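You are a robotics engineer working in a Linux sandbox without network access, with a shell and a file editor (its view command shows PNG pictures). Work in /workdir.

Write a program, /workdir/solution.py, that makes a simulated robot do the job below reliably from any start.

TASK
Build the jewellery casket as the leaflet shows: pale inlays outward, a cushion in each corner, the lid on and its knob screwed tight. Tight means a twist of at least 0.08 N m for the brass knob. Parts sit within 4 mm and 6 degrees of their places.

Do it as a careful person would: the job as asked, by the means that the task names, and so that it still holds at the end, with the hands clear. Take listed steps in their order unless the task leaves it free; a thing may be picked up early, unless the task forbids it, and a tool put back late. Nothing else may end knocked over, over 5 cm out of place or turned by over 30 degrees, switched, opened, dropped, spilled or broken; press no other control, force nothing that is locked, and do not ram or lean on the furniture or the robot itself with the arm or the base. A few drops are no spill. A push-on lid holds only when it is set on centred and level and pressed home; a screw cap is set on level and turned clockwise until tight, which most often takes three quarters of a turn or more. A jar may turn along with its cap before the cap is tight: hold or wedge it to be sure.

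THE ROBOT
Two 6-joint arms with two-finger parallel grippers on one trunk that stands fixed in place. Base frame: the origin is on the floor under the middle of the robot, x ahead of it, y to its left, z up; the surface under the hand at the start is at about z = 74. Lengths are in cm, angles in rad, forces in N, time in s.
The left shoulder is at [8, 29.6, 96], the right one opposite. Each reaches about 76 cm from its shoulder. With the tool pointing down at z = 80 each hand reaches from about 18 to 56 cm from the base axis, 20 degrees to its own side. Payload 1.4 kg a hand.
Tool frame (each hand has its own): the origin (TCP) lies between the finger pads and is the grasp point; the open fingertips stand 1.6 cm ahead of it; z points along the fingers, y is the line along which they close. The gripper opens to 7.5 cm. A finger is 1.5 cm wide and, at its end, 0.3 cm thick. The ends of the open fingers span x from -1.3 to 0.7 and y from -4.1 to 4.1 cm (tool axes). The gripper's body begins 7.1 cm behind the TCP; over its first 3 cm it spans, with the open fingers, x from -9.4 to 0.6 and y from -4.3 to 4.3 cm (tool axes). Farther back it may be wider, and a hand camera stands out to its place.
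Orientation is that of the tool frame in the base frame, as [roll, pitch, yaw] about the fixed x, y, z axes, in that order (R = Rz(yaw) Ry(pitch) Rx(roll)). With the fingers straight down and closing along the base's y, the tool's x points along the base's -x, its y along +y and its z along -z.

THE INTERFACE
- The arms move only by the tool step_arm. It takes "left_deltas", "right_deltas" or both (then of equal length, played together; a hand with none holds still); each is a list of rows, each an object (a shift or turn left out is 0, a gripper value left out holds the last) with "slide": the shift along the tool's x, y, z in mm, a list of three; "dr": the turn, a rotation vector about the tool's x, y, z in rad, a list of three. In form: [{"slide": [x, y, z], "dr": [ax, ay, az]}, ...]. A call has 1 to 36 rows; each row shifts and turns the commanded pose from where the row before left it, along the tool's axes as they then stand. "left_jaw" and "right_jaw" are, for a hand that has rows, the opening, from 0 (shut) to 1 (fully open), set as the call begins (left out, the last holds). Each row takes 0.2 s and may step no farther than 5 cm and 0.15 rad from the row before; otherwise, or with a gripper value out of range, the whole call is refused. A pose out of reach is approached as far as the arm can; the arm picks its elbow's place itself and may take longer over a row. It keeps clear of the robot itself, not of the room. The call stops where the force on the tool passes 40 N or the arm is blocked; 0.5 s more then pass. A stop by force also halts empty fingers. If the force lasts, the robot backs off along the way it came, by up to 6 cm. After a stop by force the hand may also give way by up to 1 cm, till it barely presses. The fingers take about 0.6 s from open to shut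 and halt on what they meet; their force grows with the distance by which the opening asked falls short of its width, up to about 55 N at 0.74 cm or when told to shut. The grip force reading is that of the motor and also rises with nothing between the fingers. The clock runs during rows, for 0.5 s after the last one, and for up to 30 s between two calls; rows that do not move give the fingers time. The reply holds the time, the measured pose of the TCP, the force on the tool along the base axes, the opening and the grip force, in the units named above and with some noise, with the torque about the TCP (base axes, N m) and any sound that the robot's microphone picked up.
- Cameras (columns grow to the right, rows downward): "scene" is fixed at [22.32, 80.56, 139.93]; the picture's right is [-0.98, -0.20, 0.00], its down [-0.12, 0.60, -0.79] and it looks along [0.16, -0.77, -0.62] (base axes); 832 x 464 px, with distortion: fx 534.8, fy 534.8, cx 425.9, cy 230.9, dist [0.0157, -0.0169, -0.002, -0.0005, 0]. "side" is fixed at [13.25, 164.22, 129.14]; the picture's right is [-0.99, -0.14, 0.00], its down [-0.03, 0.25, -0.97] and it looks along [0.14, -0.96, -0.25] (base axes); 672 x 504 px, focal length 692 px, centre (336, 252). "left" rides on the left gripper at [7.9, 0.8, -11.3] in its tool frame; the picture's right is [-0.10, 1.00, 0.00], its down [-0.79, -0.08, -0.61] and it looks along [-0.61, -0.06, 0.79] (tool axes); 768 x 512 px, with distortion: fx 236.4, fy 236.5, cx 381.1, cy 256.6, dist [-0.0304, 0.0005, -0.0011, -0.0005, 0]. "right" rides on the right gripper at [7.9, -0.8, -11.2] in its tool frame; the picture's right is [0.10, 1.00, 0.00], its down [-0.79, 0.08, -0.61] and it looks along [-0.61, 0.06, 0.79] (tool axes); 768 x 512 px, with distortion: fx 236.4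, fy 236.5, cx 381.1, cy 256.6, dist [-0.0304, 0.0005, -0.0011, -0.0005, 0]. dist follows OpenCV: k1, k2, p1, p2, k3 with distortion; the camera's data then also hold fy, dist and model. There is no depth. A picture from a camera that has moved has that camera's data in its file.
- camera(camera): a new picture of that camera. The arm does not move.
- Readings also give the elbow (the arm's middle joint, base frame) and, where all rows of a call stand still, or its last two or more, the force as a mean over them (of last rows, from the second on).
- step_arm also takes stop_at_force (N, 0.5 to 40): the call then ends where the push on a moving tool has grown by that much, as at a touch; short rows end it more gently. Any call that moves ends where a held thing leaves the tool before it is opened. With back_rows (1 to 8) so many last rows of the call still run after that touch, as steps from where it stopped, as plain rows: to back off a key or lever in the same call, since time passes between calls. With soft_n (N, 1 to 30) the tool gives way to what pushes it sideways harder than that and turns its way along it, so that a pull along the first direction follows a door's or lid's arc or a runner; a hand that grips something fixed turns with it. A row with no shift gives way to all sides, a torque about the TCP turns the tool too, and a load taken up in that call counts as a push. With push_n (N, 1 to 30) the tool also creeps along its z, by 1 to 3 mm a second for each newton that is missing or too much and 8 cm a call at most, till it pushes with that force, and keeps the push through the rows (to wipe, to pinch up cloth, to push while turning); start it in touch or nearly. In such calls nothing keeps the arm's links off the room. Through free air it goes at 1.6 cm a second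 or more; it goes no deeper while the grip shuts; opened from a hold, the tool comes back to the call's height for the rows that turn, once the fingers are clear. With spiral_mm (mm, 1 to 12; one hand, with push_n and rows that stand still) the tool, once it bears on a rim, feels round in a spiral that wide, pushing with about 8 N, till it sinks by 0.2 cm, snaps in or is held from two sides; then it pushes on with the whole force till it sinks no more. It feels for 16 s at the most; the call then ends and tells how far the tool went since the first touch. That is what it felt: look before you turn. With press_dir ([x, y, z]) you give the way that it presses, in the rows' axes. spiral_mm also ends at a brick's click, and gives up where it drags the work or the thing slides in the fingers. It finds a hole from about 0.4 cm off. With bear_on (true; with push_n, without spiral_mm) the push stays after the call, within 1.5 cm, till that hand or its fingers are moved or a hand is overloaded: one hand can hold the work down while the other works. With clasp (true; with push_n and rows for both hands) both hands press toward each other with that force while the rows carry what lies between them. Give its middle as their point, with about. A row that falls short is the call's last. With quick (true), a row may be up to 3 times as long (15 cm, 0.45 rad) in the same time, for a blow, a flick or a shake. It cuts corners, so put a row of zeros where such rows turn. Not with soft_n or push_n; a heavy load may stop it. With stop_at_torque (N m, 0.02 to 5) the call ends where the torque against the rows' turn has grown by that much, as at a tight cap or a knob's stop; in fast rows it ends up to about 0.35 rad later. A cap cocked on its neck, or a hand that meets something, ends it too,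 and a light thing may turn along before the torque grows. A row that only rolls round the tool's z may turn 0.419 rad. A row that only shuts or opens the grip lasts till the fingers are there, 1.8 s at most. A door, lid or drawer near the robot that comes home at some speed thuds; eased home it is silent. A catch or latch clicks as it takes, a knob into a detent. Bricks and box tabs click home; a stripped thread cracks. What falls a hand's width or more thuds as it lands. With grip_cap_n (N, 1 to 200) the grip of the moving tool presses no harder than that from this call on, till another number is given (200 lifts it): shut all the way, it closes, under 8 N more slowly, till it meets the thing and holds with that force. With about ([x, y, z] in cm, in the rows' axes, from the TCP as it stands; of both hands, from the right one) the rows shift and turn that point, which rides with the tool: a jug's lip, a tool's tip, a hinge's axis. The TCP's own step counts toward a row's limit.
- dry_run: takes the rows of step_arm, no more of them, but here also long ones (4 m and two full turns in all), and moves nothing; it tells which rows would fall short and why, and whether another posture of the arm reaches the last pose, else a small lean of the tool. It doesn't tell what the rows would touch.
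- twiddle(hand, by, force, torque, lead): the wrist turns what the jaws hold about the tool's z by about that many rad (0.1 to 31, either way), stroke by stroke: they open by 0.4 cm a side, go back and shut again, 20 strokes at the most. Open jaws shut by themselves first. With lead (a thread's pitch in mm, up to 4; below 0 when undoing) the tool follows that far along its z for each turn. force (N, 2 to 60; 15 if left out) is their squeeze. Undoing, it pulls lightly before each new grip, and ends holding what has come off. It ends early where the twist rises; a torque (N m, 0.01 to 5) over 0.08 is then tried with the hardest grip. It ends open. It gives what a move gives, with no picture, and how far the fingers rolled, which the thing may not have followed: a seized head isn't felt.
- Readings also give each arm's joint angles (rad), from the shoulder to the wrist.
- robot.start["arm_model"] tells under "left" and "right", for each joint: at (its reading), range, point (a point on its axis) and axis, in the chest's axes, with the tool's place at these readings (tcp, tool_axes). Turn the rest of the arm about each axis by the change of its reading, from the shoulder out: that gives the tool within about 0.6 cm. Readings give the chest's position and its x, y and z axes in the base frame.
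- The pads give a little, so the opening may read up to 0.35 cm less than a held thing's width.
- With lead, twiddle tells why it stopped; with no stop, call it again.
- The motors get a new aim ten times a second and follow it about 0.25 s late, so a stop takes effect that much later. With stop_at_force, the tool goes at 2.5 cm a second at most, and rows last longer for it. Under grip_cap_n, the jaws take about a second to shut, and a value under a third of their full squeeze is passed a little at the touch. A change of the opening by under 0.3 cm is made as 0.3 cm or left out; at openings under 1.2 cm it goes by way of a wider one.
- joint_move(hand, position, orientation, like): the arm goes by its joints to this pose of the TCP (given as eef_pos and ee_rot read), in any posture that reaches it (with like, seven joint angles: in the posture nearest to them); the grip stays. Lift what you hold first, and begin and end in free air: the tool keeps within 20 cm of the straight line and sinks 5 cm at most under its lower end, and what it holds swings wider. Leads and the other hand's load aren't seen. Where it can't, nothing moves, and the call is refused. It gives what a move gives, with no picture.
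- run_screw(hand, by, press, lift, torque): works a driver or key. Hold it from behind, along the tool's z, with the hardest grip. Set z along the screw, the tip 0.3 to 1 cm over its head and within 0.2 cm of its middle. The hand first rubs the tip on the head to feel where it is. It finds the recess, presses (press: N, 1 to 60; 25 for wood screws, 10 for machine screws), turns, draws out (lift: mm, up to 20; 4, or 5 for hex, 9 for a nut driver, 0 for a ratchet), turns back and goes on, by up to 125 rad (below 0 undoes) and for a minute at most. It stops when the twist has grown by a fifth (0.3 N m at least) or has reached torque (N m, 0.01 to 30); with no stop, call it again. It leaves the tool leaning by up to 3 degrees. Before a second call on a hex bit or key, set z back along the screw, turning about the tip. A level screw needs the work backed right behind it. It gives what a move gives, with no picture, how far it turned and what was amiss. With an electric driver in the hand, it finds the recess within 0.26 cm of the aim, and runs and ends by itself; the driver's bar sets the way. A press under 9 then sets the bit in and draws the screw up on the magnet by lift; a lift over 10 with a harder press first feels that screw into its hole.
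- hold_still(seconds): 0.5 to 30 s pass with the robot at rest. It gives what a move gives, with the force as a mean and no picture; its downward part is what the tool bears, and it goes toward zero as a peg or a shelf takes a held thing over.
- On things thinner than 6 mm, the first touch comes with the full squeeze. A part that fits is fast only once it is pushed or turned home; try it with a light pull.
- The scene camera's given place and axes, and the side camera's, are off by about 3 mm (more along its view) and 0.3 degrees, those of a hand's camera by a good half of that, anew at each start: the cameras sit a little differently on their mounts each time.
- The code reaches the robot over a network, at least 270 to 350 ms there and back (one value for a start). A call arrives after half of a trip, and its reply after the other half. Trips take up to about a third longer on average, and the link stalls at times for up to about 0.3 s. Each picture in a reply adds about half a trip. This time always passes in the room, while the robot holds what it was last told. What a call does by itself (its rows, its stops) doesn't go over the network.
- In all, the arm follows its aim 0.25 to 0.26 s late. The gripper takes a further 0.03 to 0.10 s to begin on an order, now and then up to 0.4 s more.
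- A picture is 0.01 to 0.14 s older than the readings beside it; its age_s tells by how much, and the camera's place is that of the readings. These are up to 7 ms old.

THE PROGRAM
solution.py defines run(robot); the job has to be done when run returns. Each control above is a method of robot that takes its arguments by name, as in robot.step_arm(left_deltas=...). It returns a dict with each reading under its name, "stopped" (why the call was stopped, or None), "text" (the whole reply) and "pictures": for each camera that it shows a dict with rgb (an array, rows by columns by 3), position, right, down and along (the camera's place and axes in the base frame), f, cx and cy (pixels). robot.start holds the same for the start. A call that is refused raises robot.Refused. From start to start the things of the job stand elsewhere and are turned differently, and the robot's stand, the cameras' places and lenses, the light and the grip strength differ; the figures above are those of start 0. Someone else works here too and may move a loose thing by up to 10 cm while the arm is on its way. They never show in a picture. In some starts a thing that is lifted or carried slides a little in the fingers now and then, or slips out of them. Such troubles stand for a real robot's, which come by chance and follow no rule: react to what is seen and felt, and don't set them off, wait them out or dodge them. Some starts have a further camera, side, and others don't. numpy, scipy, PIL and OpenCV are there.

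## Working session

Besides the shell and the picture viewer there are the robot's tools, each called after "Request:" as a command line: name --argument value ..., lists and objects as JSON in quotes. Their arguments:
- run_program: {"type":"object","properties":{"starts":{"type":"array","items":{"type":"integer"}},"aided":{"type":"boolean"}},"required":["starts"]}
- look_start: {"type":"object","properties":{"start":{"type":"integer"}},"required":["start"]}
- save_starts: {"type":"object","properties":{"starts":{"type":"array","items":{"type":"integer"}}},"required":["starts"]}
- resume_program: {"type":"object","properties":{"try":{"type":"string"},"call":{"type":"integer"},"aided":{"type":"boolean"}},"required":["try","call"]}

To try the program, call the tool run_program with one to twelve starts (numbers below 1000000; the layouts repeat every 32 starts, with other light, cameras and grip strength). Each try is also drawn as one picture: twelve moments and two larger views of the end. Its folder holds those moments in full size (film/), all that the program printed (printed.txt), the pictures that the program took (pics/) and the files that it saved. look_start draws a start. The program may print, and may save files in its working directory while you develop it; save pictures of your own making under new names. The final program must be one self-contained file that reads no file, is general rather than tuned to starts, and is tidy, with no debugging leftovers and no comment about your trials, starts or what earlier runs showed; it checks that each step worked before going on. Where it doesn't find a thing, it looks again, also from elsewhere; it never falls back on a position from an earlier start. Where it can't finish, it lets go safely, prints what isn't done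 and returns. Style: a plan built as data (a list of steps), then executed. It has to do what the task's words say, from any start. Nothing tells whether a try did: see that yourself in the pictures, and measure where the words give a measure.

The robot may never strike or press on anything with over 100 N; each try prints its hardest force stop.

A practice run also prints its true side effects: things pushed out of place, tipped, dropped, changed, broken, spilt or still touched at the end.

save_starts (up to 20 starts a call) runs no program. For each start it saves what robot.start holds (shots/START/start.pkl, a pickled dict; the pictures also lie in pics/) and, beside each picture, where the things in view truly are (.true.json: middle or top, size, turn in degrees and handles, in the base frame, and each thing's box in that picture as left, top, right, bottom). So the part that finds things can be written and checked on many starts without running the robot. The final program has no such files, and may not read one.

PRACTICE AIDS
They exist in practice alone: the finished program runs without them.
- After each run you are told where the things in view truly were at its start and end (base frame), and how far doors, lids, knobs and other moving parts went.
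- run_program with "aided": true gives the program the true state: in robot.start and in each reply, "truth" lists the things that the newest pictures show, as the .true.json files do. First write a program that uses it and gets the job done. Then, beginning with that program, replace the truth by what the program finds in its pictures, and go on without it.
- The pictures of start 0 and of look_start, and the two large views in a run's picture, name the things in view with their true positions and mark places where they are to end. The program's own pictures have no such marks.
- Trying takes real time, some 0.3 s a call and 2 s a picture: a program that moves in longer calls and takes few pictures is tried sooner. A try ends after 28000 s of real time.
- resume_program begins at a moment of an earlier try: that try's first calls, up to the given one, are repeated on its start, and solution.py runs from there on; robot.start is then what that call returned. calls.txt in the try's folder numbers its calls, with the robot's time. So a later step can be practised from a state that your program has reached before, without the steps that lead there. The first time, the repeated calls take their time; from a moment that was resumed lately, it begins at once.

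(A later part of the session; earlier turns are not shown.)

Request:
run_program --starts '[4012,4017,4019,4030]'

```text
start 4012: the program ran to its end; ended at 2081 s after 1213 calls; force stops 0; side effects: none; picture: runs/033_start4012/film.png
truly, at the start (base frame, cm): corner post middle [26.7, -3.9, 77.1], turned 30.0 degrees; corner post middle [26.1, 2.3, 77.1], turned 82.0 degrees; corner post middle [38.7, -15.2, 78.2], turned -117.0 degrees; corner post middle [27.9, -26.2, 77.1], turned -168.0 degrees; long side panel middle [58.4, 19.5, 77.6], turned -90.0 degrees; long side panel middle [54.1, 19.5, 77.6], turned -90.0 degrees; short end panel middle [49.8, 19.5, 77.6], turned -90.0 degrees; short end panel middle [45.5, 19.5, 77.6], turned -90.0 degrees; long divider middle [41.2, 19.5, 76.8], turned -90.0 degrees; cross divider middle [36.9, 19.5, 76.8], turned -90.0 degrees; cross divider middle [32.6, 19.5, 76.8], turned -90.0 degrees; red velvet cushion middle [42.4, -41.4, 76.5], turned 177.0 degrees; red velvet cushion middle [35.7, -41.6, 76.5], turned -70.0 degrees; red velvet cushion middle [28.2, -18.4, 76.1], turned 1.0 degrees; red velvet cushion middle [28.0, -35.9, 76.1], turned 125.0 degrees; casket lid middle [53.7, -30.0, 77.5], turned -90.0 degrees
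truly, at the end (base frame, cm): corner post middle [42.3, 4.1, 78.6], turned 88.0 degrees; corner post middle [53.7, 3.7, 78.6], turned -1.0 degrees; corner post middle [53.1, -12.3, 78.6], turned -92.0 degrees; corner post middle [41.8, -11.9, 78.6], turned 178.0 degrees; long side panel middle [42.1, -3.9, 79.2], turned -92.0 degrees; long side panel middle [53.4, -4.3, 79.2], turned 88.0 degrees; short end panel middle [48.0, 3.9, 79.2], turned 178.0 degrees; short end panel middle [47.4, -12.1, 79.2], turned -2.0 degrees; long divider middle [47.7, -4.1, 78.4], turned -92.0 degrees; cross divider middle [47.7, -6.7, 78.4], turned -2.0 degrees; cross divider middle [47.8, -1.5, 78.4], turned -2.0 degrees; red velvet cushion middle [50.6, 1.2, 78.1], turned -93.0 degrees; red velvet cushion middle [50.1, -9.6, 78.1], turned -1.0 degrees; red velvet cushion middle [45.1, 1.3, 78.1], turned -3.0 degrees; red velvet cushion middle [44.8, -9.4, 78.1], turned 91.0 degrees; casket lid middle [47.7, -4.1, 82.1], turned -94.0 degrees

start 4017: the program ran to its end; ended at 1997 s after 1099 calls; force stops 0; side effects: none; picture: runs/033_start4017/film.png
truly, at the start (base frame, cm): corner post middle [26.3, -22.3, 77.1], turned -54.0 degrees; corner post middle [46.8, 7.8, 78.2], turned -166.0 degrees; corner post middle [30.0, 7.2, 78.2], turned -119.0 degrees; corner post middle [27.0, 3.3, 77.1], turned -58.0 degrees; long side panel middle [58.4, 19.5, 77.6], turned -90.0 degrees; long side panel middle [54.1, 19.5, 77.6], turned -90.0 degrees; short end panel middle [49.8, 19.5, 77.6], turned -90.0 degrees; short end panel middle [45.5, 19.5, 77.6], turned -90.0 degrees; long divider middle [41.2, 19.5, 76.8], turned -90.0 degrees; cross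 divider middle [36.9, 19.5, 76.8], turned -90.0 degrees; cross divider middle [32.6, 19.5, 76.8], turned -90.0 degrees; red velvet cushion middle [39.9, -32.9, 76.5], turned 26.0 degrees; red velvet cushion middle [40.6, -19.1, 76.5], turned -132.0 degrees; red velvet cushion middle [30.3, -12.9, 76.5], turned -91.0 degrees; red velvet cushion middle [32.9, -44.1, 76.0], turned 143.0 degrees; casket lid middle [53.7, -30.0, 77.5], turned -90.0 degrees
truly, at the end (base frame, cm): corner post middle [54.2, -12.9, 78.6], turned -91.0 degrees; corner post middle [43.1, 3.2, 78.6], turned 89.0 degrees; corner post middle [54.4, 3.1, 78.6], turned -1.0 degrees; corner post middle [43.0, -12.8, 78.6], turned 179.0 degrees; long side panel middle [43.0, -4.7, 79.2], turned -91.0 degrees; long side panel middle [54.3, -4.9, 79.2], turned 89.0 degrees; short end panel middle [48.8, 3.1, 79.2], turned 180.0 degrees; short end panel middle [48.5, -12.9, 79.2], turned -1.0 degrees; long divider middle [48.7, -4.8, 78.4], turned -91.0 degrees; cross divider middle [48.7, -7.4, 78.4], turned -1.0 degrees; cross divider middle [48.7, -2.2, 78.4], turned -1.0 degrees; red velvet cushion middle [51.3, -10.3, 78.1], turned 87.0 degrees; red velvet cushion middle [45.9, 0.5, 78.1], turned -177.0 degrees; red velvet cushion middle [45.6, -10.2, 78.1], turned -91.0 degrees; casket lid middle [48.7, -4.9, 82.1], turned -92.0 degrees; brass knob middle [48.7, -4.9, 83.7], turned -177.0 degrees

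start 4019: the program ran to its end; ended at 1966 s after 1151 calls; force stops 0; side effects: none; picture: runs/033_start4019/film.png
truly, at the start (base frame, cm): corner post middle [44.8, -5.5, 78.2], turned 70.0 degrees; corner post middle [38.3, 22.8, 78.2], turned -175.0 degrees; corner post middle [31.7, -9.6, 77.1], turned 57.0 degrees; corner post middle [66.0, -16.4, 78.2], turned -172.0 degrees; long side panel middle [63.4, 14.5, 77.6], turned -90.0 degrees; long side panel middle [59.1, 14.5, 77.6], turned -90.0 degrees; short end panel middle [54.8, 14.5, 77.6], turned -90.0 degrees; short end panel middle [50.5, 14.5, 77.6], turned -90.0 degrees; long divider middle [46.2, 14.5, 76.8], turned -90.0 degrees; cross divider middle [41.9, 14.5, 76.8], turned -90.0 degrees; cross divider middle [37.6, 14.5, 76.8], turned -90.0 degrees; red velvet cushion middle [43.1, -30.5, 76.5], turned 149.0 degrees; red velvet cushion middle [32.3, -45.5, 75.9], turned -88.0 degrees; red velvet cushion middle [35.0, -33.1, 76.5], turned 41.0 degrees; red velvet cushion middle [43.2, -46.0, 76.5], turned 45.0 degrees; casket lid middle [58.7, -35.0, 77.5], turned -90.0 degrees
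truly, at the end (base frame, cm): corner post middle [59.3, -1.2, 78.6], turned -2.0 degrees; corner post middle [48.0, -0.7, 78.6], turned 87.0 degrees; corner post middle [47.3, -16.7, 78.6], turned 178.0 degrees; corner post middle [58.6, -17.2, 78.6], turned -93.0 degrees; long side panel middle [47.6, -8.7, 79.2], turned -93.0 degrees; long side panel middle [59.0, -9.2, 79.2], turned 87.0 degrees; short end panel middle [53.7, -0.9, 79.2], turned 177.0 degrees; short end panel middle [52.9, -17.0, 79.2], turned -3.0 degrees; long divider middle [53.3, -8.9, 78.4], turned -93.0 degrees; cross divider middle [53.2, -11.5, 78.4], turned -2.0 degrees; cross divider middle [53.4, -6.3, 78.4], turned -2.0 degrees; red velvet cushion middle [50.5, -3.6, 78.1], turned 88.0 degrees; red velvet cushion middle [56.1, -3.9, 78.1], turned 178.0 degrees; red velvet cushion middle [50.1, -14.1, 78.1], turned 84.0 degrees; casket lid middle [53.3, -9.0, 82.1], turned -95.0 degrees; brass knob middle [53.3, -9.0, 83.8], turned 48.0 degrees

start 4030: the program ran to its end; ended at 1998 s after 1123 calls; force stops 0; side effects: none; picture: runs/033_start4030/film.png
truly, at the start (base frame, cm): corner post middle [46.0, 21.7, 78.2], turned -56.0 degrees; corner post middle [34.3, 19.3, 78.2], turned -69.0 degrees; corner post middle [56.1, 17.1, 78.2], turned -173.0 degrees; corner post middle [41.0, -8.0, 78.2], turned -163.0 degrees; long side panel middle [58.4, 29.5, 77.6], turned -90.0 degrees; long side panel middle [54.1, 29.5, 77.6], turned -90.0 degrees; short end panel middle [49.8, 29.5, 77.6], turned -90.0 degrees; short end panel middle [45.5, 29.5, 77.6], turned -90.0 degrees; long divider middle [41.2, 29.5, 76.8], turned -90.0 degrees; cross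 divider middle [36.9, 29.5, 76.8], turned -90.0 degrees; cross divider middle [32.6, 29.5, 76.8], turned -90.0 degrees; red velvet cushion middle [31.2, -17.4, 76.5], turned 46.0 degrees; red velvet cushion middle [42.1, -17.8, 76.5], turned 150.0 degrees; red velvet cushion middle [27.3, 5.8, 75.4], turned -176.0 degrees; red velvet cushion middle [40.0, -33.3, 76.1], turned 115.0 degrees; casket lid middle [53.7, -20.0, 77.5], turned -90.0 degrees
truly, at the end (base frame, cm): corner post middle [54.7, 12.6, 78.6], turned -1.0 degrees; corner post middle [54.5, -3.5, 78.6], turned -92.0 degrees; corner post middle [43.4, 12.7, 78.6], turned 89.0 degrees; corner post middle [43.2, -3.3, 78.6], turned 180.0 degrees; long side panel middle [43.3, 4.8, 79.2], turned -91.0 degrees; long side panel middle [54.6, 4.6, 79.2], turned 89.0 degrees; short end panel middle [48.8, -3.4, 79.2], turned -1.0 degrees; short end panel middle [49.1, 12.6, 79.2], turned 179.0 degrees; long divider middle [49.0, 4.7, 78.4], turned -91.0 degrees; cross divider middle [49.0, 7.3, 78.4], turned -1.0 degrees; cross divider middle [49.0, 2.1, 78.4], turned -1.0 degrees; red velvet cushion middle [46.1, 10.1, 78.1], turned -90.0 degrees; red velvet cushion middle [51.5, -0.8, 78.1], turned 180.0 degrees; red velvet cushion middle [46.0, -0.7, 78.1], turned 177.0 degrees; red velvet cushion middle [51.5, 9.9, 78.1], turned 1.0 degrees; casket lid middle [48.9, 4.6, 82.1], turned -93.0 degrees
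```

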